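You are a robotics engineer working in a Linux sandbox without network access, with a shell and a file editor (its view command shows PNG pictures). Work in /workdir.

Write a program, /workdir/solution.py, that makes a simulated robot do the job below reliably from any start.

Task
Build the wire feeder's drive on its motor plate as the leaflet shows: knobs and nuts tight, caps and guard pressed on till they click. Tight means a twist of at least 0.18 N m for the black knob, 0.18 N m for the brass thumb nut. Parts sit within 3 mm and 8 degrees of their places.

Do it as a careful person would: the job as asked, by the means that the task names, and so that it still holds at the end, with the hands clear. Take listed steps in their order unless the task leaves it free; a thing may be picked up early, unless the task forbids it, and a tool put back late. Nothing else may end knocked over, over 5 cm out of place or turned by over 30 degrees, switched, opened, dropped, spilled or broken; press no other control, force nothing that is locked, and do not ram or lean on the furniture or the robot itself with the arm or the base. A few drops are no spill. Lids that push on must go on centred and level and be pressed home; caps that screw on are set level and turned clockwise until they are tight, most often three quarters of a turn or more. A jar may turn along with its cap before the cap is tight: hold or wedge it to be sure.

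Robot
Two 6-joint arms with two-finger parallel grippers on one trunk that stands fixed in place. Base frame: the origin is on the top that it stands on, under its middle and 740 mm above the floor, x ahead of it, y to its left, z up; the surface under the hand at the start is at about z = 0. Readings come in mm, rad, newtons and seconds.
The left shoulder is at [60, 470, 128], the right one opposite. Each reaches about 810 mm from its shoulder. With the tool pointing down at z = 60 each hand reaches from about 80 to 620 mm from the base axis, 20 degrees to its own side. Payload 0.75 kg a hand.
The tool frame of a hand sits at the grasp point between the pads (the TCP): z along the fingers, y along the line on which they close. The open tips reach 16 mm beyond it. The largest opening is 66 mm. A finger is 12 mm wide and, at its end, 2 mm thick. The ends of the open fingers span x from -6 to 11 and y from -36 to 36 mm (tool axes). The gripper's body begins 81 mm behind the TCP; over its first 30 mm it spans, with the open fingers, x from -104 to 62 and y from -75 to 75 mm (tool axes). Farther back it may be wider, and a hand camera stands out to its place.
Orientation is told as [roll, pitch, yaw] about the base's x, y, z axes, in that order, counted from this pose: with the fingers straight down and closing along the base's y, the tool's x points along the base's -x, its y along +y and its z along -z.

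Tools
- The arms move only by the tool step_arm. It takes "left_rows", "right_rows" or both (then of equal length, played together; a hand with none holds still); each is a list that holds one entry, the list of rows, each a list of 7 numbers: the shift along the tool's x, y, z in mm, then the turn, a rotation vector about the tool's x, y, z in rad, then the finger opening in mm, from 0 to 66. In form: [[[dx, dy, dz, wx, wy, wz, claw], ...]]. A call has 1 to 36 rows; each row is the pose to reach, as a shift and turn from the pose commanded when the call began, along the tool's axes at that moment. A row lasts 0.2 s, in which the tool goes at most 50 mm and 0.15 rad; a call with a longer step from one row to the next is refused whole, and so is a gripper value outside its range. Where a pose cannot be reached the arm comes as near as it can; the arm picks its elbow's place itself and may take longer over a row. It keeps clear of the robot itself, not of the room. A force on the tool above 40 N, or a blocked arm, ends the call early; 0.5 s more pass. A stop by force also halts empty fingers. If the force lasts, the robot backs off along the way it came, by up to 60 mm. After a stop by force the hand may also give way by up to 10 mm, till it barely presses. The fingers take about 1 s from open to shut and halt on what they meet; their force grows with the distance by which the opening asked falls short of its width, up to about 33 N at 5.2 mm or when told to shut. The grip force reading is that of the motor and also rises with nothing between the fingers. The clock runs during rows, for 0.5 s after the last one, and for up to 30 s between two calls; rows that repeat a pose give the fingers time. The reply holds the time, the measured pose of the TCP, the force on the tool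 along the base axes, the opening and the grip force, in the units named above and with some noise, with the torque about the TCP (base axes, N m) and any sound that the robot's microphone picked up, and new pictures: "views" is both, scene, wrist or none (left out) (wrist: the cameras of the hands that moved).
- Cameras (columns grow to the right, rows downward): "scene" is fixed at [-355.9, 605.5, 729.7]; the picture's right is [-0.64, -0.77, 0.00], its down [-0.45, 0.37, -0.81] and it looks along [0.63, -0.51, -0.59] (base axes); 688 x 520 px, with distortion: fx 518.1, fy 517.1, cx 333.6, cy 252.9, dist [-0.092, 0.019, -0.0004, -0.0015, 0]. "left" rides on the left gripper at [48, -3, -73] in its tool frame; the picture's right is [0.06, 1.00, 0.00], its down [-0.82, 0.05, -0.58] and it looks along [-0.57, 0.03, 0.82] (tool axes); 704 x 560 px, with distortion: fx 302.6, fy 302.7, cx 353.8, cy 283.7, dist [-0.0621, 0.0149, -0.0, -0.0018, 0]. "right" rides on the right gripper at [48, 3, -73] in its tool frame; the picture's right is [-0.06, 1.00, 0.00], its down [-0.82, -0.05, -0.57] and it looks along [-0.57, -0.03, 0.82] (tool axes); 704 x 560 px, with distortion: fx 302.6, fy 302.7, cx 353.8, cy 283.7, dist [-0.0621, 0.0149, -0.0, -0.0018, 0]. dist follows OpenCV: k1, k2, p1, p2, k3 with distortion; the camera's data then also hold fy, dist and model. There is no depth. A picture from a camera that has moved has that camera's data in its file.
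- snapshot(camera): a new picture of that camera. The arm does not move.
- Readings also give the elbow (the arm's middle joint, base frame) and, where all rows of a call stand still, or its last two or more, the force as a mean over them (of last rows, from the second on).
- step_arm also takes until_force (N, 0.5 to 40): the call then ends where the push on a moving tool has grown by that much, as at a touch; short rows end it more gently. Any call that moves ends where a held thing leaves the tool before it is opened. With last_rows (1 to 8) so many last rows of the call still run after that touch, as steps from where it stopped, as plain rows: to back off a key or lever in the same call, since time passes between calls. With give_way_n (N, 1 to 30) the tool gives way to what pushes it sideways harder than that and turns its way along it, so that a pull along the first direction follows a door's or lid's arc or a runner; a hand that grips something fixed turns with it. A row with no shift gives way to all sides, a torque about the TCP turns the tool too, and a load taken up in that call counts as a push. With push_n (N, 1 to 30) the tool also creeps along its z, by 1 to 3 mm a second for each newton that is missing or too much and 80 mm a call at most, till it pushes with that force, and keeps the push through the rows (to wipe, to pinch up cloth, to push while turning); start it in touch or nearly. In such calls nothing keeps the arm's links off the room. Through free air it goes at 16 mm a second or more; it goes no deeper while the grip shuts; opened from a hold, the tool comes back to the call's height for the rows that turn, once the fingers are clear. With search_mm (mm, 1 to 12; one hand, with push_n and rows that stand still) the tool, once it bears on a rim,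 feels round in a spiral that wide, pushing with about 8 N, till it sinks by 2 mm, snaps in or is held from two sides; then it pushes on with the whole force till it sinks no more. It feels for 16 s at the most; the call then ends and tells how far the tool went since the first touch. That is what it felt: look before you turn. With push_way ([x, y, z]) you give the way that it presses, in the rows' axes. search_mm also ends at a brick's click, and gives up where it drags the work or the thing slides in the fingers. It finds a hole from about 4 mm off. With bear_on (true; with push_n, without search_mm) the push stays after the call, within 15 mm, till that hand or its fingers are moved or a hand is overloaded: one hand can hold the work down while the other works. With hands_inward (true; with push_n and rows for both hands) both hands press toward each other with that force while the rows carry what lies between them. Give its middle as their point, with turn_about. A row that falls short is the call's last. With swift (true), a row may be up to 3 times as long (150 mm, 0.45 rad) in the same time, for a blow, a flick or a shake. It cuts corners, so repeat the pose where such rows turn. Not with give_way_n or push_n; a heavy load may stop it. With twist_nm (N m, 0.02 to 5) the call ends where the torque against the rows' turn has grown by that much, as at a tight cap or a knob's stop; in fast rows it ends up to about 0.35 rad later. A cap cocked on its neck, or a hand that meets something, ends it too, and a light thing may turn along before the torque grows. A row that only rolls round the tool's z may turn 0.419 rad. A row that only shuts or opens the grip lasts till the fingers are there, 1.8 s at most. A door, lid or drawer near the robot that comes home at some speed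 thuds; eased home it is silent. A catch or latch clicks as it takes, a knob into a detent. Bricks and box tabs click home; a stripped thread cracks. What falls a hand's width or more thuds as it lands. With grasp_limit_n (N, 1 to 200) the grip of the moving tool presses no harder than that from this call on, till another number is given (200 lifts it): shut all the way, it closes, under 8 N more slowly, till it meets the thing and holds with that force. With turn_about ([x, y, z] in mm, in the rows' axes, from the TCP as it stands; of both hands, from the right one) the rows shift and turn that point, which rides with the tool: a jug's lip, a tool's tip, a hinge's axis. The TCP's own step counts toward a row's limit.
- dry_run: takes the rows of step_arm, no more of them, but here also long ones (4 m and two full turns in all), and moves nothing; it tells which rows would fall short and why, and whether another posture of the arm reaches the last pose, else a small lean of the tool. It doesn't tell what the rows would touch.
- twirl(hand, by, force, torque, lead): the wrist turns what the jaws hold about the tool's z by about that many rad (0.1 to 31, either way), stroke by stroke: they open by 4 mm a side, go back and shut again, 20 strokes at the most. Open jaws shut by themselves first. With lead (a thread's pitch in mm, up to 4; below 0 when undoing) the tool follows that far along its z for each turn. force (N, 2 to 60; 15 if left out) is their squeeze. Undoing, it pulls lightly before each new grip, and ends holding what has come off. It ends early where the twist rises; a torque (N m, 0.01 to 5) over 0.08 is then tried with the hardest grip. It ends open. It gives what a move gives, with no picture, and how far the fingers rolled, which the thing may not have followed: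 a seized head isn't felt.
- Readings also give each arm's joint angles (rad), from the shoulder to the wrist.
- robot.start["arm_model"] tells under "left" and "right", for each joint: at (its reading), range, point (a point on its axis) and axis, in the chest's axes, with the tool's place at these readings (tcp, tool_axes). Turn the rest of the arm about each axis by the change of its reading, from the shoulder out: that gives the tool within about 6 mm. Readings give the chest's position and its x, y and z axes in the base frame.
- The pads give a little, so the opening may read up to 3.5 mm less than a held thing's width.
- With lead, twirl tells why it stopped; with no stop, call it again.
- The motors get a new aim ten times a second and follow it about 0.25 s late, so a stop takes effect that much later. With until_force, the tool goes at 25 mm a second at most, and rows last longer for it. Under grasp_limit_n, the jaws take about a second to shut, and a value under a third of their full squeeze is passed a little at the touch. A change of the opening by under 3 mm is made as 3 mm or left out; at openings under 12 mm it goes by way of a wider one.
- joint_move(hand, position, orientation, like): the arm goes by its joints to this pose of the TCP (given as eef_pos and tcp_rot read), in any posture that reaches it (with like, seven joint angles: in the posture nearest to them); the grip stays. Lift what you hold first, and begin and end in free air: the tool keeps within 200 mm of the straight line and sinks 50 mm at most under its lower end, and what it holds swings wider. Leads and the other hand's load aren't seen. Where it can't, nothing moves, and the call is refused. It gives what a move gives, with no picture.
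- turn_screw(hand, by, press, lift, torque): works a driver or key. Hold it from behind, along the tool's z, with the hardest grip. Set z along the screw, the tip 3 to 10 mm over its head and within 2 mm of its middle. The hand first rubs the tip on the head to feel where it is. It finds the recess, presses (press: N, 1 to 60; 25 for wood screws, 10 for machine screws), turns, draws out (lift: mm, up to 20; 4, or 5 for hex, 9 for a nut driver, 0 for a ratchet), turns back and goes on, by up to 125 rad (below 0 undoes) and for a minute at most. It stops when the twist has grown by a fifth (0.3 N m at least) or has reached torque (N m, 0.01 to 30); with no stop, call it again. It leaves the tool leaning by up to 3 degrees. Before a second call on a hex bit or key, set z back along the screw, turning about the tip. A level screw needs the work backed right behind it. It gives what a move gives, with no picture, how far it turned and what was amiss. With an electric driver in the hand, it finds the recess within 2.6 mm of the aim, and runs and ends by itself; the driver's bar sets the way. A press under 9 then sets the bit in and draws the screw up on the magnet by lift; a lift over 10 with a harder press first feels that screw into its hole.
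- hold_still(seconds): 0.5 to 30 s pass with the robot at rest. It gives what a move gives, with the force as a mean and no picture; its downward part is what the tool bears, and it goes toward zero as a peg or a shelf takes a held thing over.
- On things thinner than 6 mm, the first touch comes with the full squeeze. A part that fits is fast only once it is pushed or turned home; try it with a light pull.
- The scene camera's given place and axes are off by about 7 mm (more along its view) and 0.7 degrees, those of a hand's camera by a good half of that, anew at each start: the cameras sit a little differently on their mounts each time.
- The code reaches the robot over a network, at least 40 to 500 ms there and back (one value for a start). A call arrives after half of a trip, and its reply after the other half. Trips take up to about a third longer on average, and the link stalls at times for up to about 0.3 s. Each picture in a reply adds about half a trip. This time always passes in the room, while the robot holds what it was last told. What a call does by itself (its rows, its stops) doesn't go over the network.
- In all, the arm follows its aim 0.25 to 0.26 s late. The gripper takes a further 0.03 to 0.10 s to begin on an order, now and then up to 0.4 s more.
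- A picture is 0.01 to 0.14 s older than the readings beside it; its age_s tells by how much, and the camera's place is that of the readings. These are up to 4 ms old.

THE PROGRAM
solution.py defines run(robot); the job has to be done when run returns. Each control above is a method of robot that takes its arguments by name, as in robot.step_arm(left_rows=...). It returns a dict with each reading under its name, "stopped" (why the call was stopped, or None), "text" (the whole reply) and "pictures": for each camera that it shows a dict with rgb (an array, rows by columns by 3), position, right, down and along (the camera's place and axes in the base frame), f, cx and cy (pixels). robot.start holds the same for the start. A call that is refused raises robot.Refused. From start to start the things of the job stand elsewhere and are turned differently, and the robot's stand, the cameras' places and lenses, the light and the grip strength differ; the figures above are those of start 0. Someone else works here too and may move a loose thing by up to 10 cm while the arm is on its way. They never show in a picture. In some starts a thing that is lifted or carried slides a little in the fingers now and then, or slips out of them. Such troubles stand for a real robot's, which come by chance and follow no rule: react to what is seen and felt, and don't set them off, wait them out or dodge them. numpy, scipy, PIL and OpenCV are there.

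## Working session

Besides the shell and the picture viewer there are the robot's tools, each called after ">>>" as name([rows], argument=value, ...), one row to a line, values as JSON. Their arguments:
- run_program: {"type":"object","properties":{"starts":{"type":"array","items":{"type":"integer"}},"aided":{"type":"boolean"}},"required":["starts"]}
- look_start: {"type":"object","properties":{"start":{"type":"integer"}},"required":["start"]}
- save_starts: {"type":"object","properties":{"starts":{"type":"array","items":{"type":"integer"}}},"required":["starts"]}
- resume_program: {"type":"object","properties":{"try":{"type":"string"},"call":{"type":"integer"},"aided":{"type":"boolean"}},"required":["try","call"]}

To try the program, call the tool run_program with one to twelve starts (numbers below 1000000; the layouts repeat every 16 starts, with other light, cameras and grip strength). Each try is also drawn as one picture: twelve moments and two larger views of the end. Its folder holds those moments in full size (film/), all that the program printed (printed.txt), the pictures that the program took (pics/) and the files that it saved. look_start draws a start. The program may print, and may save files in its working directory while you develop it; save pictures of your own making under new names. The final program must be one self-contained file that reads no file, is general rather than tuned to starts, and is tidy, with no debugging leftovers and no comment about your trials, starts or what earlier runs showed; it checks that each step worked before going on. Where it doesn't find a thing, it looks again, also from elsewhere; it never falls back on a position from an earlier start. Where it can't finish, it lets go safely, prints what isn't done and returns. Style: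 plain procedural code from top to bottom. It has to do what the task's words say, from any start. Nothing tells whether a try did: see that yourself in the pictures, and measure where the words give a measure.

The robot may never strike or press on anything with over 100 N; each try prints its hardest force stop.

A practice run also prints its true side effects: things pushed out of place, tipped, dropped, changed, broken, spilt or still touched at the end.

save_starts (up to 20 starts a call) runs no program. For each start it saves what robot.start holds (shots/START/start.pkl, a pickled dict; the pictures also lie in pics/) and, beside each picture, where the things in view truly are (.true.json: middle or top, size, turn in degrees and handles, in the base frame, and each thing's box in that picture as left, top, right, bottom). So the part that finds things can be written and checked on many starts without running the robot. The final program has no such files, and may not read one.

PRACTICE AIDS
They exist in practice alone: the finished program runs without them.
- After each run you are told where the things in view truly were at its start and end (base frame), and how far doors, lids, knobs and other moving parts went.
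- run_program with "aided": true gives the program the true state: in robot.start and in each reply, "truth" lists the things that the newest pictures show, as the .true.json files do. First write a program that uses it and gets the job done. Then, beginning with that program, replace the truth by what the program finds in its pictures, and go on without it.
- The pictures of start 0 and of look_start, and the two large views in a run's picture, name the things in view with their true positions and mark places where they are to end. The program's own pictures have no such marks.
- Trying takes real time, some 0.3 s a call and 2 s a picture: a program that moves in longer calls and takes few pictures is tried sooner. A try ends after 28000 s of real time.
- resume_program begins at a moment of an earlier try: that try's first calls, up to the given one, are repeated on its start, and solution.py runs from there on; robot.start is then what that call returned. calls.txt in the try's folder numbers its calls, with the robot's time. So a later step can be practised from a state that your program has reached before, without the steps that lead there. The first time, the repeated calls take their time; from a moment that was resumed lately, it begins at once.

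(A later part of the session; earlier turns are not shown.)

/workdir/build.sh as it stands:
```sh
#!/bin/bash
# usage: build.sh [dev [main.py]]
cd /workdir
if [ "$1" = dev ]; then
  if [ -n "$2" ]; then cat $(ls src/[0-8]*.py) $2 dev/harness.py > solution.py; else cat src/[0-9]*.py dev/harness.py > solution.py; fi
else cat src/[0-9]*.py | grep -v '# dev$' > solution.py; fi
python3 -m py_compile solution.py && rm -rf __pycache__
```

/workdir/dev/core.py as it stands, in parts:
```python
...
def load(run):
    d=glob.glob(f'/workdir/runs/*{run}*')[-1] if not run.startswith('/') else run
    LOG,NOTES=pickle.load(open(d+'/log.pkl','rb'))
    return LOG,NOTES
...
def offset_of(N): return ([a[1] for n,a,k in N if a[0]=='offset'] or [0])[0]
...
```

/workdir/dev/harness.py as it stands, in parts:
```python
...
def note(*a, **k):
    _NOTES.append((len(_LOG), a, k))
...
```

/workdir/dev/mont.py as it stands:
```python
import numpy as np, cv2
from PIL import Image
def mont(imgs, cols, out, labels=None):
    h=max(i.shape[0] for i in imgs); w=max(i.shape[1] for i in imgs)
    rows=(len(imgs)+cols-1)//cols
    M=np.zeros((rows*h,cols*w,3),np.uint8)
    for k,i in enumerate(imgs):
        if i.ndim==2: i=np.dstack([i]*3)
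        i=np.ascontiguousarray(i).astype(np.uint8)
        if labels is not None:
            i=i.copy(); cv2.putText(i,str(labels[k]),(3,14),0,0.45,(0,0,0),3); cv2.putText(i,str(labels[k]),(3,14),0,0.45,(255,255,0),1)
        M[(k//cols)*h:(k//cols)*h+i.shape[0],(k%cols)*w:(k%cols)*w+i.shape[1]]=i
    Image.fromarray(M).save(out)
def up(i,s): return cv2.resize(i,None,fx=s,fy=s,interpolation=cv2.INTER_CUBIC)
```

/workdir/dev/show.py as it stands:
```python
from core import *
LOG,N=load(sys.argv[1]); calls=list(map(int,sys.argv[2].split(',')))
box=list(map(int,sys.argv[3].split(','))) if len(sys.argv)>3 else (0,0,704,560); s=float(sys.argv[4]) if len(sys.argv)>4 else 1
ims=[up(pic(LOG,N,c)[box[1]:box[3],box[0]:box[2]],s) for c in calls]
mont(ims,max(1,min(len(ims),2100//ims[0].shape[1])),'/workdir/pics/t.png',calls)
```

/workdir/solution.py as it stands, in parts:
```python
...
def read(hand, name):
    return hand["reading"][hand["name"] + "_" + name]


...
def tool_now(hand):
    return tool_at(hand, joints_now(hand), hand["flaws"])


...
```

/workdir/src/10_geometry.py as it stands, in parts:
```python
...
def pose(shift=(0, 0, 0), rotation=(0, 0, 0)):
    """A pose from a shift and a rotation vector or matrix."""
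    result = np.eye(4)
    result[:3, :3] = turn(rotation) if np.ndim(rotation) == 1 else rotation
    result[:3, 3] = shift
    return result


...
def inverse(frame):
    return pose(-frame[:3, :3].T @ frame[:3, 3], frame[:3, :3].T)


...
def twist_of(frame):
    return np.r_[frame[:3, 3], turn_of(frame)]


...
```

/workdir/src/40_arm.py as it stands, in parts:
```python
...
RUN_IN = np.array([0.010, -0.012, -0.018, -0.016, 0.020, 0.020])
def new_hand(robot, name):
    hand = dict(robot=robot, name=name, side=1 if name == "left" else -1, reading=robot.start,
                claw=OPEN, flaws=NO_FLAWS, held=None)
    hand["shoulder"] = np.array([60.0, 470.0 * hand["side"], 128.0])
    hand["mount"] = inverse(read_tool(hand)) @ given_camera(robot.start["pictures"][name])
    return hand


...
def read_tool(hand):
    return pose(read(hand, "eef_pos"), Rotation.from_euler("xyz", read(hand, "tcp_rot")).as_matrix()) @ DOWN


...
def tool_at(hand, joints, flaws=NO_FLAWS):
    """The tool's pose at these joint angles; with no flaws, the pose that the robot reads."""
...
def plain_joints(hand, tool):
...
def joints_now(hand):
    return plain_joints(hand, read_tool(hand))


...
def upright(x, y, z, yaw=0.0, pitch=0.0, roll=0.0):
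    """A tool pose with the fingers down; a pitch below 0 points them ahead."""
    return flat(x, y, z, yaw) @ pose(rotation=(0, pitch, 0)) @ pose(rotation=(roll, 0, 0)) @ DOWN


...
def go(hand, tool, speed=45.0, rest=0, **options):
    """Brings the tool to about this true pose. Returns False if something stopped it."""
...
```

View /workdir/runs/015_start0/film.png

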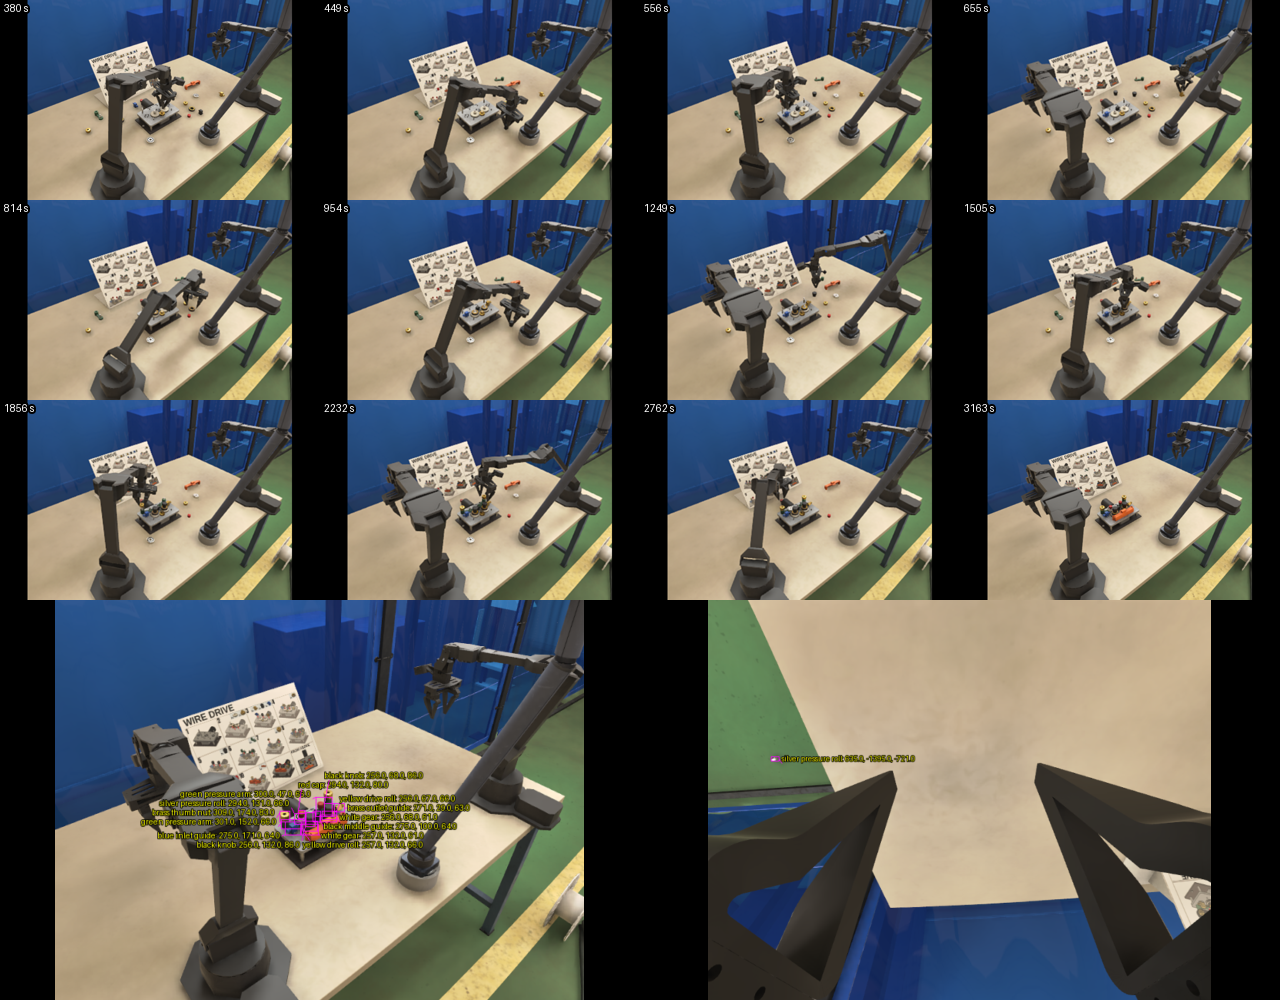

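```bash
cd /workdir && grep "at grip\| width " runs/015_start0/said.txt | cut -c1-100 | awk '{printf "%s | ", $0} NR%3==0 {print ""}' | head -24; cd dev && python3 show.py 015_start0 752,800,813,835,839,1060,1069,1072 150,80,560,420 1.25
```

```text
[274]   at grip [-1.    0.89  0.82] 0.93 0.61 | [275]   width 12.8 13.6 | [304]   at grip [-0.85  0.97  1.52] 0.89 0.86 | 
[305]   width 35.6 37.0 | [336]   at grip [2.72 1.93 3.48] 0.97 0.87 | [342]   at grip [2.03 0.53 7.69] 1.0 0.88 | 
[348]   at grip [2.36 0.65 8.85] 1.01 0.88 | [360]   at grip [0.4  0.8  2.32] 1.02 0.87 | [361]   width 36.0 37.0 | 
[385]   at grip [-0.48  0.92  2.25] 1.08 0.86 | [386]   width 25.6 25.4 | [407]   at grip [ 0.67 -0.17 -0.05] 0.87 0.78 | 
[408]   width 24.8 25.4 | [437]   at grip [ 0.19 -0.79  6.23] 1.17 0.85 | [442]   at grip [ 0.84 -0.27  7.18] 1.18 0.84 | 
[448]   at grip [-0.14 -0.15  5.62] 1.2 0.85 | [459]   at grip [0.62 0.05 5.94] 1.16 0.84 | [464]   at grip [-0.03  1.42  2.93] 1.14 0.82 | 
[469]   at grip [2.69 0.03 7.55] 1.16 0.84 | [479]   at grip [-0.57  0.28  2.1 ] 1.18 0.85 | [480]   width 26.0 25.4 | 
[502]   at grip [1.5  1.37 0.73] 0.88 0.75 | [503]   width 24.8 25.4 | [538]   at grip [-0.95  0.15  0.98] 0.85 0.82 | 
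[539]   width 20.8 21.6 | [589]   at grip [0.49 0.02 2.68] 0.61 0.81 | [595]   at grip [ 0.36  0.5  -1.25] 0.64 0.85 | 
[596]   width 20.8 21.6 | [641]   at grip [ 1.16  0.17 -0.59] 0.98 0.78 | [642]   width 24.4 25.4 | 
[684]   at grip [0.44 0.07 3.  ] 1.1 0.79 | [690]   at grip [0.55 0.4  0.58] 1.06 0.77 | [691]   width 24.4 25.4 | 
[734]   at grip [ 0.36 -0.73 -1.29] 0.65 0.86 | [735]   width 35.6 36.6 | [766]   at grip [ 0.01 -0.15  1.03] 0.76 0.83 | 
[767]   width 36.0 36.6 | [788]   at grip [ 1.63 -0.02  2.26] 0.6 0.82 | [789]   width 35.6 36.6 | 
[849]   at grip [-0.05  0.91  3.75] 0.95 0.8 | [854]   at grip [1.13 1.21 9.54] 1.0 0.84 | [858]   at grip [1.72 2.28 6.71] 0.98 0.83 | 
[870]   at grip [0.63 1.59 2.86] 0.94 0.81 | [874]   at grip [1.22 1.6  9.69] 1.02 0.85 | [880]   at grip [0.36 1.5  9.6 ] 0.97 0.84 | 
[892]   at grip [-0.6   1.11  5.94] 0.93 0.81 | [897]   at grip [ 0.38  2.58 10.33] 0.99 0.85 | [902]   at grip [-0.83  0.44  0.84] 0.86 0.81 | 
[903]   width 16.8 18.0 | [941]   at grip [0.27 0.03 3.97] 0.7 0.72 | [946]   at grip [2.82 0.22 8.38] 0.74 0.74 | 
[951]   at grip [1.39 0.15 8.28] 0.74 0.74 | [963]   at grip [0.52 0.24 3.37] 0.65 0.68 | [968]   at grip [1.64 0.76 8.1 ] 0.73 0.73 | 
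[974]   at grip [ 0.84 -0.53  8.33] 0.74 0.73 | [985]   at grip [0.41 0.71 0.97] 0.64 0.68 | [986]   width 16.8 18.0 | 
[1020]   at grip [-0.21  0.63 -0.06] 0.8 0.6 | [1021]   width 12.8 13.3 | [1041]   at grip [ 0.84 -0.58  1.05] 0.73 0.59 | 
[1042]   width 12.8 13.3 | 
```

View /workdir/pics/t.png

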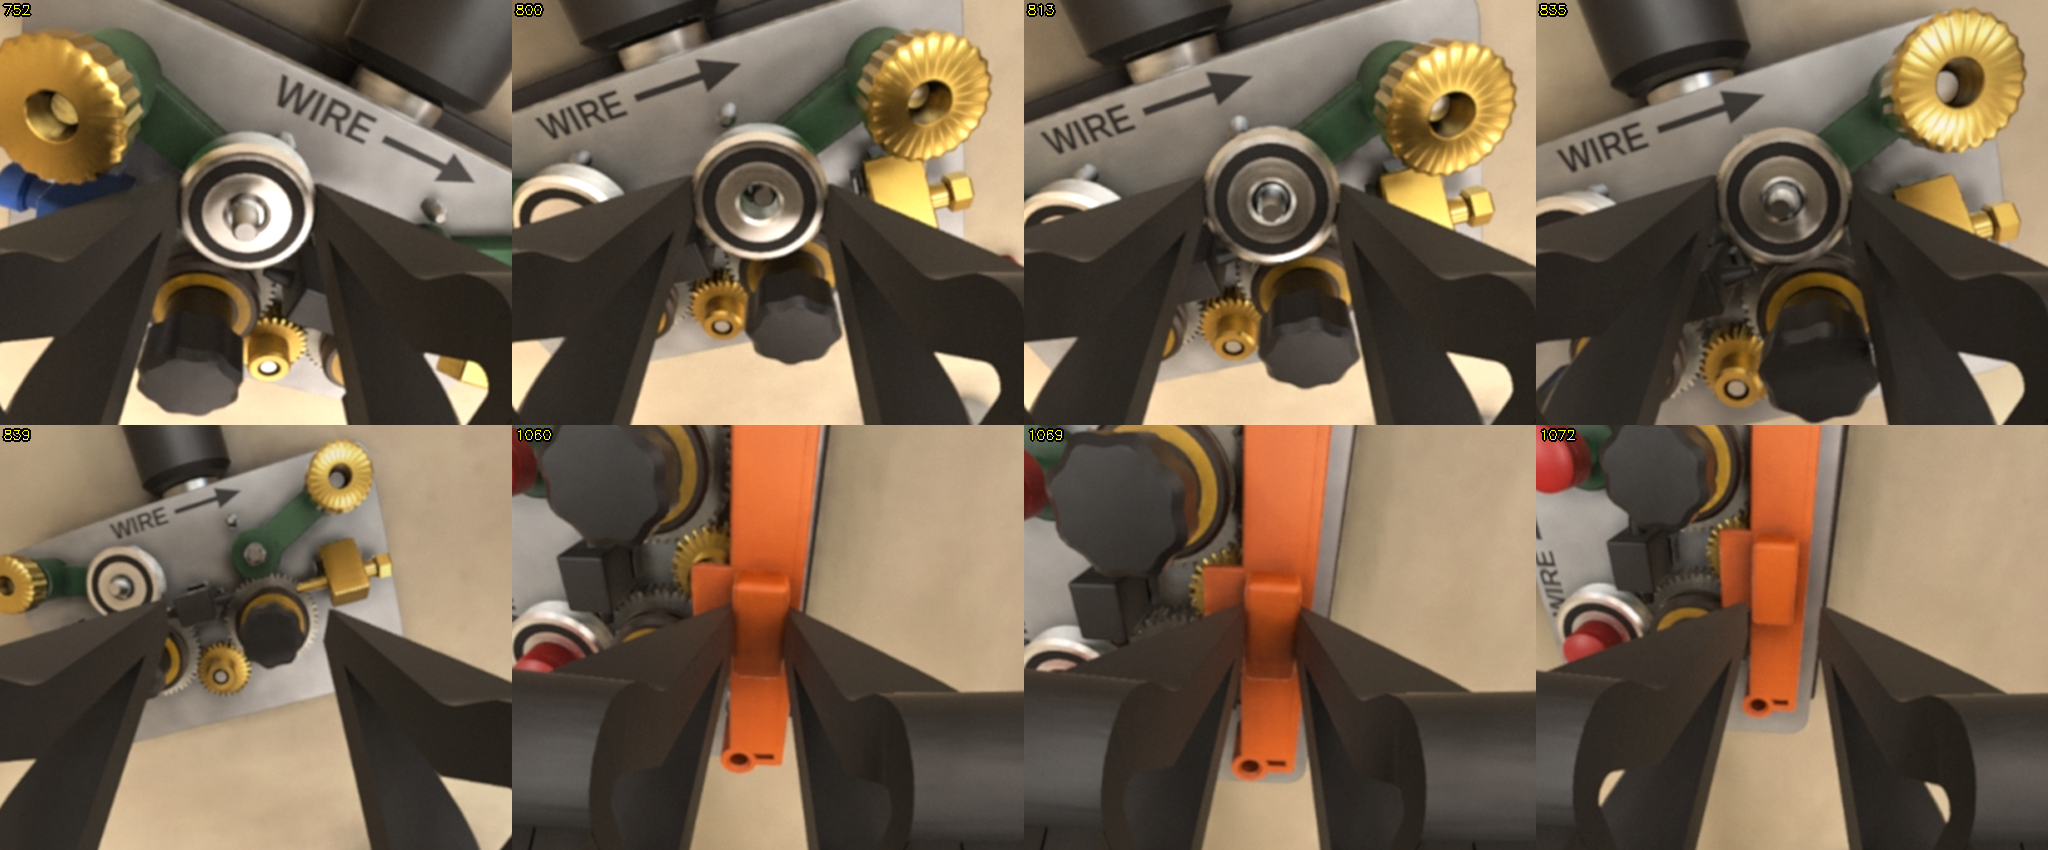

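```bash
cd /workdir && stat -c '%y %n' runs/014_start0/{solution.py,log.pkl} runs/015_start0/{solution.py,log.pkl,film.png} solution.py runs/013_start0/{solution.py,log.pkl} runs/008_*/log.pkl; ls runs/015_start0/pics | wc -l; ls -la --time-style=full-iso runs/015_start0/pics | awk 'NR%60==4{print $7,$9}'; cat > dev/tr.py <<'E'
from core import *
LOG,N=load(sys.argv[1]); off=offset_of(N); h=sys.argv[2]
S=[a[1] for n,a,k in N if a[0]=='state'][0]
hand=dict(S['hands'][h],name=h,shoulder=np.array([60,470*(1 if h=='left' else -1),128.]))
for c in range(int(sys.argv[3]),int(sys.argv[4])+1):
    name,kw,r=LOG[c-off]; hand['reading']=r
    rows=kw.get(h+'_rows',[[]])[0]
    print(c,name[:4],len(rows),np.array(rows[-1]) if rows else '',{k:v for k,v in kw.items() if 'rows' not in k},'->',tool_now(hand)[:3,3],read(hand,'width'),read(hand,'contact_force'),r['t'],str(r['stopped'] or '')[:20],r.get('heard',''))
E
cd dev; python3 tr.py 015_start0 left 833 840; python3 tr.py 015_start0 left 843 859
```

```text
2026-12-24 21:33:30.605029075 +0000 runs/014_start0/solution.py
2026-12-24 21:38:36.529650840 +0000 runs/014_start0/log.pkl
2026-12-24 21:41:41.775924949 +0000 runs/015_start0/solution.py
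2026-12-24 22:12:04.981393269 +0000 runs/015_start0/log.pkl
1970-01-01 00:00:00.000000000 +0000 runs/015_start0/film.png
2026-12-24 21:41:24.909326016 +0000 solution.py
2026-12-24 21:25:25.573428415 +0000 runs/013_start0/solution.py
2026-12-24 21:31:10.149303547 +0000 runs/013_start0/log.pkl
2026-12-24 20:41:35.969194843 +0000 runs/008_start0/log.pkl
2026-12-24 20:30:06.677169650 +0000 runs/008_start11/log.pkl
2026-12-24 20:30:16.365170004 +0000 runs/008_start14/log.pkl
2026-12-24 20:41:20.405194275 +0000 runs/008_start25/log.pkl
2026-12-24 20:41:13.425194019 +0000 runs/008_start3/log.pkl
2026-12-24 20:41:28.653194576 +0000 runs/008_start7/log.pkl
344
00:00:00.000000000 1002_left.json
00:00:00.000000000 297_left.json
00:00:00.000000000 446_right.json
00:00:00.000000000 616_left.json
00:00:00.000000000 759_right.json
00:00:00.000000000 897_left.json
833 step 1 [0. 0. 0. 0. 0. 0. 0.] {'views': 'wrist'} -> [290.42  71.68 122.23] 35.6 [0.2, -0.2, -0.3] 2671.4  
834 step 21 [-8.5   0.25 45.26  0.01  0.   -0.01  0.  ] {'until_force': 7.0} -> [291.18  71.22  81.91] 35.6 [-0.7, 1.4, 1.1] 2676.7 stopped in row 20 (l 
835 step 1 [0. 0. 0. 0. 0. 0. 0.] {'views': 'wrist'} -> [291.08  71.22  81.91] 35.6 [0.3, 1.5, 0.7] 2677.6  
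836 step 5 [ -0.59   1.82 -46.77  -0.01   0.01   0.     0.  ] {} -> [285.64  77.31 115.65] 35.6 [1.3, -0.6, -3.6] 2679.9  
837 step 1 [ 0.   0.   0.   0.   0.   0.  43.6] {} -> [280.81  73.44 119.49] 43.6 [-1.0, 1.0, -1.3] 2681.4  
838 step 6 [ -1.15   1.34 -47.37  -0.01   0.01   0.    43.6 ] {} -> [271.39  74.9  164.42] 43.6 [0.3, 0.3, -0.8] 2683.4  
839 step 1 [ 0.   0.   0.   0.   0.   0.  43.6] {'views': 'wrist'} -> [271.4   74.91 164.92] 43.6 [0.6, -1.9, -1.7] 2684.3  thud
840 step 19 [ 75.38 -18.9   55.1    0.12  -0.11  -1.73  36.  ] {} -> [356.4   67.69 136.4 ] 35.6 [-3.5, 3.0, -1.7] 2690.4  thud
843 step 1 [ 0.  0.  0.  0.  0.  0. 36.] {'views': 'wrist'} -> [458.21  83.8   75.78] 35.6 [1.5, -1.2, 1.3] 2697.4  
844 step 1 [-3.18  2.81 26.81  0.01  0.    0.   36.  ] {} -> [459.47  84.18  51.36] 35.6 [0.5, -0.5, 0.9] 2699.1  
845 step 10 [ 1.95  1.59 14.94 -0.01  0.   -0.01 36.  ] {} -> [456.78  87.1   33.75] 35.6 [0.5, -0.1, 1.6] 2701.8  
846 step 10 [ 0.55 -2.07 -2.56 -0.01 -0.    0.   36.  ] {} -> [457.27  84.12  38.92] 35.6 [1.1, -1.9, 0.5] 2704.6  
847 step 10 [ 0.6   1.04  2.44 -0.   -0.    0.   36.  ] {} -> [456.31  86.57  32.4 ] 35.6 [2.3, -1.2, 1.1] 2707.4  
848 step 6 [-1.19 -1.11 12.38  0.   -0.   -0.   36.  ] {} -> [456.93  84.32  24.34] 35.6 [0.4, -0.4, 2.2] 2709.4  
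849 step 1 [ 0.  0.  0.  0.  0.  0. 36.] {'views': 'wrist'} -> [456.73  84.45  23.9 ] 35.6 [1.1, -0.2, 0.7] 2710.3  
850 step 4 [  1.22   0.2  -12.53  -0.     0.     0.    36.  ] {} -> [454.33  87.04  25.71] 35.6 [-2.6, 2.3, -0.8] 2712.4  
851 step 10 [ -1.51  -1.83 -10.95   0.01  -0.01   0.    36.  ] {} -> [458.16  84.11  37.14] 35.6 [4.0, -2.3, 0.1] 2715.2  
852 step 10 [ 1.35  1.29  0.53 -0.    0.   -0.01 36.  ] {} -> [457.12  85.91  38.19] 35.6 [2.1, -0.5, 0.3] 2717.9  
853 step 6 [-1.04  0.01 17.92  0.    0.   -0.   36.  ] {} -> [458.21  84.13  29.77] 35.6 [0.9, -0.4, 1.2] 2719.9  
854 step 1 [ 0.  0.  0.  0.  0.  0. 36.] {'views': 'wrist'} -> [458.11  84.23  29.46] 35.6 [1.0, 0.3, 0.5] 2720.9  
855 step 4 [ 1.8   0.77 -7.26 -0.01  0.02  0.01 36.  ] {} -> [453.63  86.83  29.81] 35.6 [-2.3, 1.3, -0.5] 2722.9  
856 step 10 [-2.95 -1.61 -6.7   0.01 -0.01  0.   36.  ] {} -> [457.78  85.58  36.56] 35.6 [-1.9, 1.8, 0.3] 2725.7  
857 step 6 [-0.72  0.45 16.69 -0.   -0.01 -0.01 36.  ] {} -> [458.69  82.95  26.92] 35.6 [1.2, -0.9, 0.3] 2727.7  
858 step 1 [ 0.  0.  0.  0.  0.  0. 36.] {'views': 'wrist'} -> [458.59  83.05  26.52] 35.6 [0.8, -0.4, 1.3] 2728.6  
859 step 4 [ 2.15  1.85 -9.93 -0.01  0.01 -0.   36.  ] {} -> [454.83  86.91  27.05] 35.6 [-2.8, 2.5, -0.7] 2730.7  
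```

```bash
cd /workdir/dev && cat > fr.py <<'E'
from core import *
def segments(run):
    """per hand: list of (segment id, cmd pose path, measured joints) with cmd relative to unknown start"""
    LOG,N=load(run); out=[]
    for h in ('left','right'):
        hand=dict(name=h,shoulder=np.array([60,470*(1 if h=='left' else -1),128.]),reading=LOG[0][2])
        cmd=read_tool(hand) ; ok=offset_of(N)==0; prev=joints_now(hand)
        for c,(name,kw,r) in enumerate(LOG[1:],1):
            hand['reading']=r
            if name!='step_arm' or r['stopped'] or 'out of reach' in r['text']:
                if h+'_rows' in kw or kw.get('hand')==h: ok=False
            if h+'_rows' not in kw: continue
            rows=np.array(kw[h+'_rows'][0]); path=[cmd]+[cmd@pose(w[:3],w[3:6]) for w in rows]; cmd=path[-1]
            q=joints_now(hand)
            if ok: out.append(dict(h=h,c=c,path=np.array([plain_joints(hand,p) for p in path]),q=q,prev=prev,t=r['t']))
            prev=q
    return out
if __name__=='__main__':
    D=segments(sys.argv[1])
    for d in D:
        if d['h']=='left' and d['c']>45: print(d['c'],len(d['path'])-1,'q',d['q'],'dq',(d['q']-d['prev'])*1000,'e',(d['path'][-1]-d['q'])*1000)
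E
python3 - <<'E'
import sys; sys.argv=['x']
from fr import *
np.set_printoptions(suppress=True, precision=1, linewidth=200)
for d in segments('013_start0'):
    if d['h']=='left' and d['c']>20: print(d['c'],len(d['path'])-1,'q',d['q'],'last',np.sign(np.round((d['path'][-1]-d['path'][max(-5,-len(d['path']))]),4)).astype(int),'dq',((d['q']-d['prev'])*1000).round().astype(int),'e',(d['path'][-1]-d['q'])*1000)
E
```

```text
27 19 q [-1.1  0.3  1.2  0.   1.5 -0. ] last [-1  1 -1  1  1  1] dq [-975  338 -547   19   56   70] e [ -0.2   5.4 -14.1  -5.9   2.1   3.6]
28 1 q [-1.1  0.3  1.2  0.   1.5 -0. ] last [0 0 0 0 0 0] dq [ 0  0 -1  0  0  0] e [ -0.1   5.1 -13.3  -5.9   1.7   3.7]
29 5 q [-1.   0.4  1.3 -0.1  1.4  0. ] last [ 1  1  1 -1 -1  1] dq [  29  144   56  -89 -141   27] e [ 4.7 -1.7 11.9 -9.7 -3.4  1.8]
30 1 q [-1.   0.4  1.3 -0.1  1.4  0. ] last [0 0 0 0 0 0] dq [ 0  0  1  0 -1  0] e [ 4.6 -1.6 10.6 -9.7 -2.4  1.6]
31 14 q [-1.2  0.7  0.9  0.2  1.8 -0.9] last [-1  1 -1  1  1 -1] dq [-127  303 -418  245  419 -911] e [-1.7 -0.5 -5.7 -3.5  0.7 -5.1]
32 1 q [-1.2  0.7  0.9  0.2  1.8 -0.9] last [0 0 0 0 0 0] dq [ 0  1 -1  0  0  0] e [-1.8 -1.1 -4.7 -3.6  0.3 -5.3]
33 24 q [-0.9  0.7  0.8 -0.3  1.8  1. ] last [ 1 -1  1 -1 -1  1] dq [ 291   14  -21 -498    4 1859] e [  5.1 -20.6  13.9 -15.1  -5.    7. ]
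34 1 q [-0.9  0.7  0.8 -0.3  1.8  1. ] last [0 0 0 0 0 0] dq [0 0 0 0 0 0] e [  5.1 -20.6  13.9 -15.1  -5.    7. ]
35 16 q [-1.1  0.5  1.1  0.   1.6  1.6] last [-1 -1  1  1 -1  1] dq [-265 -172  269  343 -185  638] e [ -0.4 -25.5   9.7  -7.2  -6.1   8.3]
36 1 q [-1.1  0.5  1.1  0.   1.6  1.6] last [0 0 0 0 0 0] dq [0 0 0 0 0 0] e [ -0.5 -25.2   9.4  -7.2  -6.3   8.2]
37 12 q [-1.1  0.   1.6 -0.   1.2  0.9] last [ 1 -1  1 -1 -1 -1] dq [  60 -506  533  -49 -395 -726] e [  3.4 -12.6   1.7  -7.9   0.1  -4.7]
38 15 q [-1.  -0.5  2.  -0.1  1.   0. ] last [ 1 -1  1 -1 -1 -1] dq [  51 -517  379  -35 -257 -862] e [  5.8  -5.8  -0.7 -12.1   4.6   7.4]
39 1 q [-1.  -0.5  2.  -0.1  1.   0. ] last [0 0 0 0 0 0] dq [ 0 -1  1  0  0  0] e [  6.   -5.3  -1.6 -12.2   5.1   7.6]
40 7 q [-1.   0.   1.9 -0.1  0.8  0. ] last [ 1  1 -1 -1 -1  1] dq [   1  526 -151  -10 -216   20] e [  9.8   5.2 -15.5 -13.7   9.5  11. ]
41 1 q [-1.   0.   1.9 -0.1  0.8  0. ] last [0 0 0 0 0 0] dq [ 4  1  1 -5 -1  7] e [  6.2   4.7 -16.   -8.3  10.3   3.8]
42 10 q [-0.7  0.1  1.6 -0.5  1.2  0.3] last [ 1  1 -1 -1  1  1] dq [ 336   65 -215 -445  411  230] e [  8.8   5.5  -7.8 -13.2   1.8   6.8]
43 1 q [-0.7  0.1  1.6 -0.5  1.2  0.3] last [0 0 0 0 0 0] dq [ 0  0 -1  0  1  0] e [  8.9   5.2  -6.8 -13.4   1.2   7.2]
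44 23 q [-0.9  0.6  1.  -0.2  1.7 -1.4] last [-1  1 -1  1  1 -1] dq [ -204   520  -682   357   555 -1703] e [-3.2  2.4 -8.2 -4.   6.1 -8.5]
45 1 q [-0.9  0.6  1.  -0.2  1.7 -1.4] last [0 0 0 0 0 0] dq [ 0 -1  2  0 -3  0] e [ -3.2   3.7 -10.   -3.7   8.6  -8.6]
46 1 q [-0.9  0.6  0.9 -0.2  1.7 -1.4] last [ 1 -1 -1 -1  1 -1] dq [  0   2 -18   0  17  -3] e [-3.1  1.1 -4.3 -3.8  3.6 -7.1]
47 17 q [-0.1 -0.1  1.8 -0.1  1.5 -0.1] last [ 1 -1  1  1 -1  1] dq [ 828 -728  821   87 -231 1374] e [  1.6 -10.8   7.1   7.8   2.5   1.3]
48 12 q [-0.7  0.1  1.5  0.3  1.5 -0.8] last [-1  1 -1  1  1 -1] dq [-682  209 -282  375   24 -701] e [ -4.    8.  -13.9   8.1   5.2  -5.6]
49 12 q [-1.4  0.4  1.2  0.7  1.5 -1.4] last [-1  1 -1  1 -1 -1] dq [-656  265 -317  385   -5 -661] e [  3.4   4.  -11.9  -0.8  -5.9   0.6]
50 1 q [-1.4  0.4  1.2  0.7  1.5 -1.4] last [0 0 0 0 0 0] dq [ 0  2 -3  0  0  1] e [ 3.2  2.1 -9.3 -0.8 -6.3 -0.1]
51 15 q [-0.6  0.1  1.3  0.1  1.6 -0.6] last [ 1 -1  1 -1  1  1] dq [ 832 -272   86 -621   73  869] e [  5.  -13.8  10.4  -5.3  -1.4   5.1]
52 1 q [-0.6  0.1  1.3  0.1  1.6 -0.6] last [0 0 0 0 0 0] dq [ 1 -1  1 -3  0  3] e [  4.  -13.1   9.1  -2.   -1.3   2.3]
53 5 q [-0.7 -0.1  1.4 -0.1  1.9 -0.7] last [-1 -1  1 -1  1 -1] dq [-113 -212  148 -125  267 -130] e [ 0.2 -9.8  6.5 -4.9  6.4  1.5]
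54 1 q [-0.7 -0.1  1.4 -0.1  1.9 -0.7] last [0 0 0 0 0 0] dq [ 0  0  1 -1  1  0] e [-0.  -9.5  5.8 -3.6  5.2  1.6]
55 6 q [-1.2 -0.3  1.5 -0.2  1.9 -1.3] last [-1 -1  1 -1  1 -1] dq [-579 -171  137 -112   65 -609] e [ 11.3  -4.8   5.6 -14.9   5.5   8.5]
56 1 q [-1.2 -0.3  1.5 -0.2  1.9 -1.3] last [0 0 0 0 0 0] dq [ 1 -1  1 -2  0  0] e [ 10.6  -4.1   4.1 -12.9   5.6   8.3]
57 14 q [-0.  -0.1  1.8 -0.1  1.5 -0. ] last [ 1  1  1  1 -1  1] dq [1208  173  233  100 -423 1244] e [-0.8  6.7  5.1 12.4 -2.9  0.6]
68 8 q [-0.5 -0.1  2.1 -0.1  1.1  0. ] last [-1  1  1  1 -1  1] dq [-424   40  366   17 -414   92] e [-2.2  6.5  9.3  1.2  0.   5.7]
69 2 q [-0.5 -0.1  2.1 -0.1  1.1  0.1] last [-1  1  1 -1 -1  1] dq [-4  6  5 -9 -4 10] e [-5.9  4.8  9.4  2.4 -3.8 -2.8]
70 1 q [-0.5 -0.1  2.1 -0.1  1.1  0.1] last [0 0 0 0 0 0] dq [ 0  0  1  0 -1  0] e [-5.5  4.8  8.2  2.5 -2.6 -2.5]
71 1 q [-0.5  0.   2.2 -0.1  0.9  0.1] last [ 1  1  1 -1 -1  1] dq [  -1   74   43  -10 -138    7] e [ 7.9  7.3  9.6 -0.8 -2.2  7.5]
72 10 q [-0.5  0.   2.2 -0.1  0.9  0.1] last [-1  1  1  1 -1 -1] dq [ 12  15  20   9 -19   1] e [-0.9  6.7  8.4  2.7 -1.9 -3.3]
73 10 q [-0.5  0.   2.2 -0.1  0.9  0.1] last [-1  1  1  1 -1 -1] dq [-3  0  0 -3 -1 -4] e [ -6.2   6.2   7.2   8.7  -0.5 -10.3]
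74 5 q [-0.5  0.1  2.2 -0.1  0.9  0. ] last [ 1  1  1  0 -1  0] dq [-10  44  20   7 -64 -13] e [-1.7  4.   9.3  7.8 -1.5 -4.2]
75 1 q [-0.5  0.1  2.2 -0.1  0.9  0. ] last [0 0 0 0 0 0] dq [ 0  1 -1  0  1  0] e [-1.9  2.6  9.9  7.7 -2.7 -4.3]
76 1 q [-0.5  0.1  2.2 -0.1  0.9  0. ] last [0 0 0 0 0 0] dq [ -3   1   2   6  -4 -11] e [1.2 1.9 8.3 1.7 1.3 6.5]
77 4 q [-0.5 -0.1  2.  -0.1  1.3  0. ] last [ 1 -1 -1 -1  1  1] dq [   4 -220 -211    3  452    6] e [ -0.4  -0.5 -18.6  -1.5  10.1   2.8]
78 11 q [-1.   0.3  1.5 -0.1  1.4  0. ] last [-1  1 -1 -1  1 -1] dq [-530  461 -550    0   59  -11] e [ -2.2   2.5 -13.2  -4.8   6.8   3.9]
79 1 q [-1.   0.3  1.5 -0.1  1.3  0. ] last [-1  1  1 -1 -1  1] dq [ -3  16  34  -1 -59   1] e [ -1.7   6.4   2.4 -12.1   1.3   5.2]
80 10 q [-1.   0.4  1.5 -0.1  1.3  0. ] last [-1  1  1  1 -1 -1] dq [  3  18  27 -16 -25  13] e [-4.   0.6  8.2 -3.8 -3.8 -6.2]
81 1 q [-1.   0.4  1.5 -0.1  1.3  0. ] last [0 0 0 0 0 0] dq [ 0  0  0  0 -1  0] e [-4.   0.4  7.8 -3.8 -3.2 -6.2]
82 10 q [-1.   0.4  1.5 -0.1  1.3  0. ] last [-1  1  1  1 -1 -1] dq [ -4   4  -9  12  17 -16] e [-1.3  2.8  5.9 -5.3 -2.9  4.8]
83 10 q [-1.   0.4  1.5 -0.1  1.3  0. ] last [-1  1  1  1 -1 -1] dq [ 5  2 -1 -5  0 18] e [-3.3  3.2  5.1 -1.3 -2.5 -2.5]
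84 1 q [-1.   0.4  1.5 -0.1  1.3  0. ] last [0 0 0 0 0 0] dq [ 0  0  1  0 -1  0] e [-3.3  3.4  4.1 -1.3 -1.7 -2.5]
```

```bash
cd /workdir && cat > dev/main6.py <<'E'

import time
def run(robot):
    t0 = time.time()
    hand = new_hand(robot, 'left')
    go(hand, upright(330, 300, 250)); go(hand, upright(400, 40, 160, -1.0))
    base = joints_now(hand).copy()
    cmd = [tool_at(hand, base)]
    def send(deltas, tag):
        path = [tool_at(hand, base + np.array(d)) for d in deltas]
        back = inverse(cmd[0]); cmd[0] = path[-1]
        hand['reading'] = robot.step_arm(left_rows=[[[*map(float, twist_of(back @ p)), 66.0] for p in path]])
        note('x', tag, np.array(deltas[-1]), joints_now(hand) - base, read(hand, 'joint angles'), time.time() - t0, hand['reading']['t'])
    U = RUN_IN
    for k in range(12): send([U * 0.25 * (k + 1)], 'up')
    for k in range(24): send([U * (3 - 0.125 * (k + 1))], 'down')
    for k in range(5): send([U * s for s in (1, 1, 0.8, 0.6, 0.45, 0.3, 0.2, 0.1, 0, 0)], 'cyc1')
    for k in range(5): send([U * s for s in (2.5, 2.5, 1.5, 0.8, 0.5, 0.3, 0.2, 0.1, 0, 0)], 'cyc2.5')
    for k in range(5): send([U * s for s in (2.5, 2.5, 2.0, 1.5, 1.0, 0.5, 0)], 'lin')
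    for k in range(5): send([U * s for s in (2.5, 2.5, 0)], 'jump')
    for k in range(5): send([U * s for s in (2.5, -2.2, 2.0, -1.8, 1.6, -1.4, 1.2, -1.0, 0.8, -0.6, 0.4, -0.2, 0)], 'dither')
    for k in range(5): send([U * s for s in (2.5, 2.5, *np.linspace(1.5, 0, 16))], 'slow')
    print(t0 % 10000, time.time() % 10000)
E
./build.sh dev dev/main6.py
```

```text
(no output)
```

>>> run_program(starts=[0], aided=true)

```text
start 0: the program ran to its end; ended at 86 s after 59 calls; force stops 0; side effects: none; picture: runs/016_start0/film.png
truly, at the start (base frame, mm): brass pinion middle [460.0, 466.0, 10.0], turned 3.0 degrees; blue inlet guide middle [431.0, 142.0, 14.0], turned 4.0 degrees; black middle guide middle [147.0, -109.0, 14.0], turned 175.0 degrees; brass outlet guide middle [181.0, -347.0, 14.0], turned -5.0 degrees; white gear middle [270.0, 351.0, 11.0], turned -32.0 degrees; yellow drive roll middle [378.0, 271.0, 6.0], turned 135.0 degrees; green pressure arm middle [483.0, 351.0, 16.0], turned -175.0 degrees; silver pressure roll middle [163.0, 234.0, 6.0], turned 1.0 degrees; white gear middle [189.0, -190.0, 11.0], turned -33.0 degrees; yellow drive roll middle [204.0, -97.0, 6.0], turned 17.0 degrees; green pressure arm middle [488.0, -270.0, 16.0], turned 56.0 degrees; silver pressure roll middle [278.0, -214.0, 6.0], turned -61.0 degrees; black knob middle [453.0, -28.0, 14.0], turned 66.0 degrees; red cap middle [450.0, 83.0, 7.0], turned 43.0 degrees; brass thumb nut middle [408.0, 445.0, 9.0], turned 134.0 degrees; black knob middle [368.0, -112.0, 14.0], turned 6.0 degrees
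truly, at the end (base frame, mm): brass pinion middle [460.0, 466.0, 10.0], turned 3.0 degrees; blue inlet guide middle [431.0, 142.0, 14.0], turned 4.0 degrees; black middle guide middle [147.0, -109.0, 14.0], turned 175.0 degrees; brass outlet guide middle [181.0, -347.0, 14.0], turned -5.0 degrees; white gear middle [270.0, 351.0, 11.0], turned -32.0 degrees; yellow drive roll middle [378.0, 271.0, 6.0], turned 135.0 degrees; green pressure arm middle [483.0, 351.0, 16.0], turned -175.0 degrees; silver pressure roll middle [163.0, 234.0, 6.0], turned 1.0 degrees; white gear middle [189.0, -190.0, 11.0], turned -33.0 degrees; yellow drive roll middle [204.0, -97.0, 6.0], turned 17.0 degrees; green pressure arm middle [488.0, -270.0, 16.0], turned 56.0 degrees; silver pressure roll middle [278.0, -214.0, 6.0], turned -61.0 degrees; black knob middle [453.0, -28.0, 14.0], turned 66.0 degrees; red cap middle [450.0, 83.0, 7.0], turned 43.0 degrees; brass thumb nut middle [408.0, 445.0, 9.0], turned 134.0 degrees; black knob middle [368.0, -112.0, 14.0], turned 6.0 degrees
Traceback (most recent call last):
  File "solution.py", line 1547, in run
    _run(proxy)
    ~~~~^^^^^^^
  File "solution.py", line 1513, in run
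    for k in range(5): send([U * s for s in (2.5, -2.2, 2.0, -1.8, 1.6, -1.4, 1.2, -1.0, 0.8, -0.6, 0.4, -0.2, 0)], 'dither')
                       ~~~~^^^^^^^^^^^^^^^^^^^^^^^^^^^^^^^^^^^^^^^^^^^^^^^^^^^^^^^^^^^^^^^^^^^^^^^^^^^^^^^^^^^^^^^^^^^^^^^^^^
  File "solution.py", line 1504, in send
    hand['reading'] = robot.step_arm(left_rows=[[[*map(float, twist_of(back @ p)), 66.0] for p in path]])
                      ~~~~~~~~~~~~~~^^^^^^^^^^^^^^^^^^^^^^^^^^^^^^^^^^^^^^^^^^^^^^^^^^^^^^^^^^^^^^^^^^^^^
  File "solution.py", line 1536, in call
    r = getattr(robot, name)(**kw)
Refused: row 2 steps farther than a row can; nothing moved

cpu 0
```

>>> run_program(starts=[3], aided=true)

```text
start 3: the program ran to its end; ended at 93 s after 59 calls; force stops 0; side effects: none; picture: runs/017_start3/film.png
truly, at the start (base frame, mm): brass pinion middle [410.0, 355.0, 10.0], turned 70.0 degrees; blue inlet guide middle [117.0, 197.0, 14.0], turned 52.0 degrees; black middle guide middle [435.0, -315.0, 14.0], turned 75.0 degrees; brass outlet guide middle [235.0, -358.0, 14.0], turned -37.0 degrees; white gear middle [258.0, 246.0, 11.0], turned 159.0 degrees; yellow drive roll middle [407.0, -9.0, 6.0], turned -130.0 degrees; green pressure arm middle [398.0, -100.0, 16.0], turned -114.0 degrees; silver pressure roll middle [309.0, 67.0, 6.0], turned -155.0 degrees; white gear middle [377.0, -345.0, 11.0], turned -91.0 degrees; yellow drive roll middle [361.0, -443.0, 6.0], turned -33.0 degrees; green pressure arm middle [228.0, -430.0, 16.0], turned -135.0 degrees; silver pressure roll middle [81.0, -149.0, 6.0], turned -151.0 degrees; black knob middle [426.0, 164.0, 14.0], turned -61.0 degrees; red cap middle [108.0, 249.0, 7.0], turned -145.0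 degrees; brass thumb nut middle [324.0, 1.0, 9.0], turned -116.0 degrees; black knob middle [225.0, -229.0, 14.0], turned -125.0 degrees
truly, at the end (base frame, mm): brass pinion middle [410.0, 355.0, 10.0], turned 70.0 degrees; blue inlet guide middle [117.0, 197.0, 14.0], turned 52.0 degrees; black middle guide middle [435.0, -315.0, 14.0], turned 75.0 degrees; brass outlet guide middle [235.0, -358.0, 14.0], turned -37.0 degrees; white gear middle [258.0, 246.0, 11.0], turned 159.0 degrees; yellow drive roll middle [407.0, -9.0, 6.0], turned -130.0 degrees; green pressure arm middle [398.0, -100.0, 16.0], turned -114.0 degrees; silver pressure roll middle [309.0, 67.0, 6.0], turned -155.0 degrees; white gear middle [377.0, -345.0, 11.0], turned -91.0 degrees; yellow drive roll middle [361.0, -443.0, 6.0], turned -33.0 degrees; green pressure arm middle [228.0, -430.0, 16.0], turned -135.0 degrees; silver pressure roll middle [81.0, -149.0, 6.0], turned -151.0 degrees; black knob middle [426.0, 164.0, 14.0], turned -61.0 degrees; red cap middle [108.0, 249.0, 7.0], turned -145.0 degrees; brass thumb nut middle [324.0, 1.0, 9.0], turned -116.0 degrees; black knob middle [225.0, -229.0, 14.0], turned -125.0 degrees
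Traceback (most recent call last):
  File "solution.py", line 1547, in run
    _run(proxy)
    ~~~~^^^^^^^
  File "solution.py", line 1513, in run
    for k in range(5): send([U * s for s in (2.5, -2.2, 2.0, -1.8, 1.6, -1.4, 1.2, -1.0, 0.8, -0.6, 0.4, -0.2, 0)], 'dither')
                       ~~~~^^^^^^^^^^^^^^^^^^^^^^^^^^^^^^^^^^^^^^^^^^^^^^^^^^^^^^^^^^^^^^^^^^^^^^^^^^^^^^^^^^^^^^^^^^^^^^^^^^
  File "solution.py", line 1504, in send
    hand['reading'] = robot.step_arm(left_rows=[[[*map(float, twist_of(back @ p)), 66.0] for p in path]])
                      ~~~~~~~~~~~~~~^^^^^^^^^^^^^^^^^^^^^^^^^^^^^^^^^^^^^^^^^^^^^^^^^^^^^^^^^^^^^^^^^^^^^
  File "solution.py", line 1536, in call
    r = getattr(robot, name)(**kw)
Refused: row 2 steps farther than a row can; nothing moved

cpu 0
```

```bash
cd /workdir/dev; stat -c '%y %n' ../runs/01[67]*/{solution.py,log.pkl}; python3 - <<'E'
from core import *
np.set_printoptions(suppress=True, precision=1, linewidth=200)
A,B=[[a for n,a,k in load(r)[1] if a[0]=='x'] for r in ('016_','017_')]
for a,b in zip(A,B): print(a[1].ljust(6),round(a[2][0]/0.01,2),'e',((a[2]-a[3])*1000).round().astype(int),'| ',((b[2]-b[3])*1000).round().astype(int),round(a[5],1),a[6])
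E
```

```text
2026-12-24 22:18:03.385957584 +0000 ../runs/016_start0/solution.py
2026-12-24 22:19:00.093081304 +0000 ../runs/017_start3/solution.py
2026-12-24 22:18:40.581407728 +0000 ../runs/016_start0/log.pkl
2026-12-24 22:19:39.321409875 +0000 ../runs/017_start3/log.pkl
up     0.25 e [ 3 -6  1 -4  3 -1] |  [  2 -12  22  -2 -15  -3] 2.0 5.7
up     0.5 e [ 5 -9  8 -8  1  2] |  [  5 -18  34  -7 -21  -1] 2.7 6.7
up     0.75 e [  2 -12  -4  -1  14  -5] |  [  5 -24  28  -9 -15  -3] 3.1 7.6
up     1.0 e [  4 -15  -8  -6  11  -1] |  [  3 -24  19  -2 -13   2] 3.4 8.6
up     1.25 e [  4 -16  -4  -3  10   5] |  [  4 -25  26  -6 -16  -3] 3.8 9.6
up     1.5 e [  4 -20   0  -4   4  -2] |  [  1 -28  25  -2 -10  -2] 4.2 10.6
up     1.75 e [  2 -23   4  -2   1   0] |  [  4 -32  18  -6  -5  -3] 4.5 11.5
up     2.0 e [  4 -24   7  -4   5  -2] |  [  4 -33  27  -1 -18   1] 5.3 12.5
up     2.25 e [  1 -27   3  -1  11  -1] |  [  4 -29  46  -5 -31   0] 5.6 13.5
up     2.5 e [  3 -35  18  -4  -6   3] |  [  1 -34  43   1 -25  -5] 6.0 14.5
up     2.75 e [  1 -32  10   0  -1  -2] |  [  3 -39  31  -3 -16   1] 6.3 15.4
up     3.0 e [  3 -35  22  -5  -5   2] |  [  0 -41  37   2 -21  -4] 6.8 16.6
down   2.88 e [  1 -30  12  -1   1  -1] |  [  0 -39  44   3 -21  -5] 7.4 17.6
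down   2.75 e [  0 -18 -14   1  17  -5] |  [ -2 -38  34   4 -16 -10] 7.8 18.5
down   2.62 e [ -1 -16 -10   3  15  -7] |  [ -3 -33  34   2 -21  -6] 8.2 19.5
down   2.5 e [ -3 -16  -5   1   8  -9] |  [ -4 -35  40   4 -21  -9] 8.5 20.5
down   2.38 e [ -4 -12 -12   3  14 -12] |  [ -3 -33  33   5 -17 -10] 8.9 21.6
down   2.25 e [ -4 -11  -7   0   8  -6] |  [ -4 -30  31   7 -17 -12] 9.6 22.6
down   2.12 e [ -4  -9 -17   1  17  -8] |  [ -4 -30  31   4 -14  -8] 10.0 23.7
down   2.0 e [ -6  -7 -15   4  17 -11] |  [ -3 -30  20   0  -9 -10] 10.3 24.6
down   1.88 e [ -6  -6 -11   3  10 -13] |  [ -2 -29  10   1  -2  -9] 10.7 25.6
down   1.75 e [ -7  -4  -6   5   6 -13] |  [ -3 -27   3   4   2 -12] 11.0 26.6
down   1.62 e [-4 -5  7  1  1 -8] |  [ -3 -20  38   1 -25  -7] 11.4 27.6
down   1.5 e [ -6   1 -18   4  17 -10] |  [ -3 -20  42   3 -28  -8] 12.1 28.6
down   1.38 e [ -7   3 -23   6  21 -13] |  [ -3 -19  37   5 -23 -10] 12.4 29.5
down   1.25 e [ -6   2 -17   5  18  -5] |  [ -4 -21  37   6 -17 -11] 12.8 30.5
down   1.12 e [ -7   4 -28   5  24  -8] |  [ -1 -20  36   0 -22  -6] 13.2 31.5
down   1.0 e [ -6   7 -28   3  23 -11] |  [ -1 -19  40   0 -21  -8] 13.5 32.5
down   0.88 e [ -5   9 -27   5  23 -12] |  [ -3 -18  25   3 -14 -11] 13.9 33.4
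down   0.75 e [ -5  10 -22   5  18  -4] |  [ -4 -19  22   5 -11 -12] 14.6 34.4
down   0.62 e [ -6   9 -16   7  15  -7] |  [ -4 -18  21   7 -10 -13] 14.9 35.4
down   0.5 e [-4  5 -8  0  8 -7] |  [ -4 -17  16   3  -7  -8] 15.3 36.3
down   0.38 e [-4  5 -9  2  9 -9] |  [ -2 -17  20   3  -9 -10] 15.7 37.3
down   0.25 e [ -5   3  -2   4   6 -11] |  [ -3 -17  12   5  -4 -12] 16.0 38.3
down   0.12 e [ -6   5  -6   6  12 -13] |  [ -3 -12   7   3  -6  -7] 16.5 39.2
down   0.0 e [-2  7 -6 -2 11 -4] |  [ -1 -10   9   1  -8  -8] 17.3 40.2
cyc1   0.0 e [-4  2 -8  0 10 -7] |  [  0 -15  28  -2 -15 -10] 18.3 43.0
cyc1   0.0 e [ -5  -1   0   5   4 -11] |  [ -4 -14  24   5 -14 -10] 19.3 45.8
cyc1   0.0 e [ -4   0 -24  -2  21  -4] |  [ -4 -13  24   5 -15 -10] 20.6 48.5
cyc1   0.0 e [ -2   3  -8  -2   9 -11] |  [ -4 -14  31   7 -16  -7] 21.7 51.3
cyc1   0.0 e [-6  2 -8  5  9 -5] |  [ -5 -19  42   8 -20 -11] 23.0 54.1
cyc2.5 0.0 e [ -5   5 -11   5   9  -7] |  [ -2 -15  38   1 -18 -11] 23.9 56.9
cyc2.5 0.0 e [ -3   5 -19   0  17  -6] |  [ -3 -18  30   3 -14 -13] 25.2 59.6
cyc2.5 0.0 e [ -5   9  -9   4  11 -13] |  [ -4 -16   7   6  -6 -14] 26.1 62.4
cyc2.5 0.0 e [ -3   2   2  -1   6 -10] |  [ -4 -19  32   5 -19 -12] 27.4 65.2
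cyc2.5 0.0 e [-6  2  0  6  4 -7] |  [ -1 -14  11   2  -1  -7] 28.4 67.9
lin    0.0 e [ -4   6 -13   3  11  -6] |  [ -2 -11  28   2 -16 -11] 29.5 70.3
lin    0.0 e [ -6  12 -22   6  25 -10] |  [ 0 -4 20 -2 -9 -9] 30.3 72.5
lin    0.0 e [-6  9 -8  4 10 -6] |  [ -2 -23  47   3 -31 -13] 31.1 74.7
lin    0.0 e [ -5   8 -11   5   9  -5] |  [ -2 -24  27   2 -11 -12] 32.1 76.9
lin    0.0 e [-4  7 -4 -1 11 -9] |  [ -4 -14  41   5 -22 -10] 32.9 79.0
jump   0.0 e [-3 -5 17  8 -4 -5] |  [  1 -17  47   4 -25 -12] 33.3 80.4
jump   0.0 e [ 3  4  7  3  3 -1] |  [ -3 -13  31   2 -18 -15] 34.2 81.8
jump   0.0 e [ 0 -1  7  6  3 -9] |  [ -2 -14  28   5 -21 -12] 34.6 83.2
jump   0.0 e [ 1 11 -2 -1  6 -9] |  [  3   1  20   4 -14  -9] 35.1 84.5
jump   0.0 e [ -1  14 -27   4  24  -8] |  [  1  -8  33   3 -20 -11] 35.6 85.9
```

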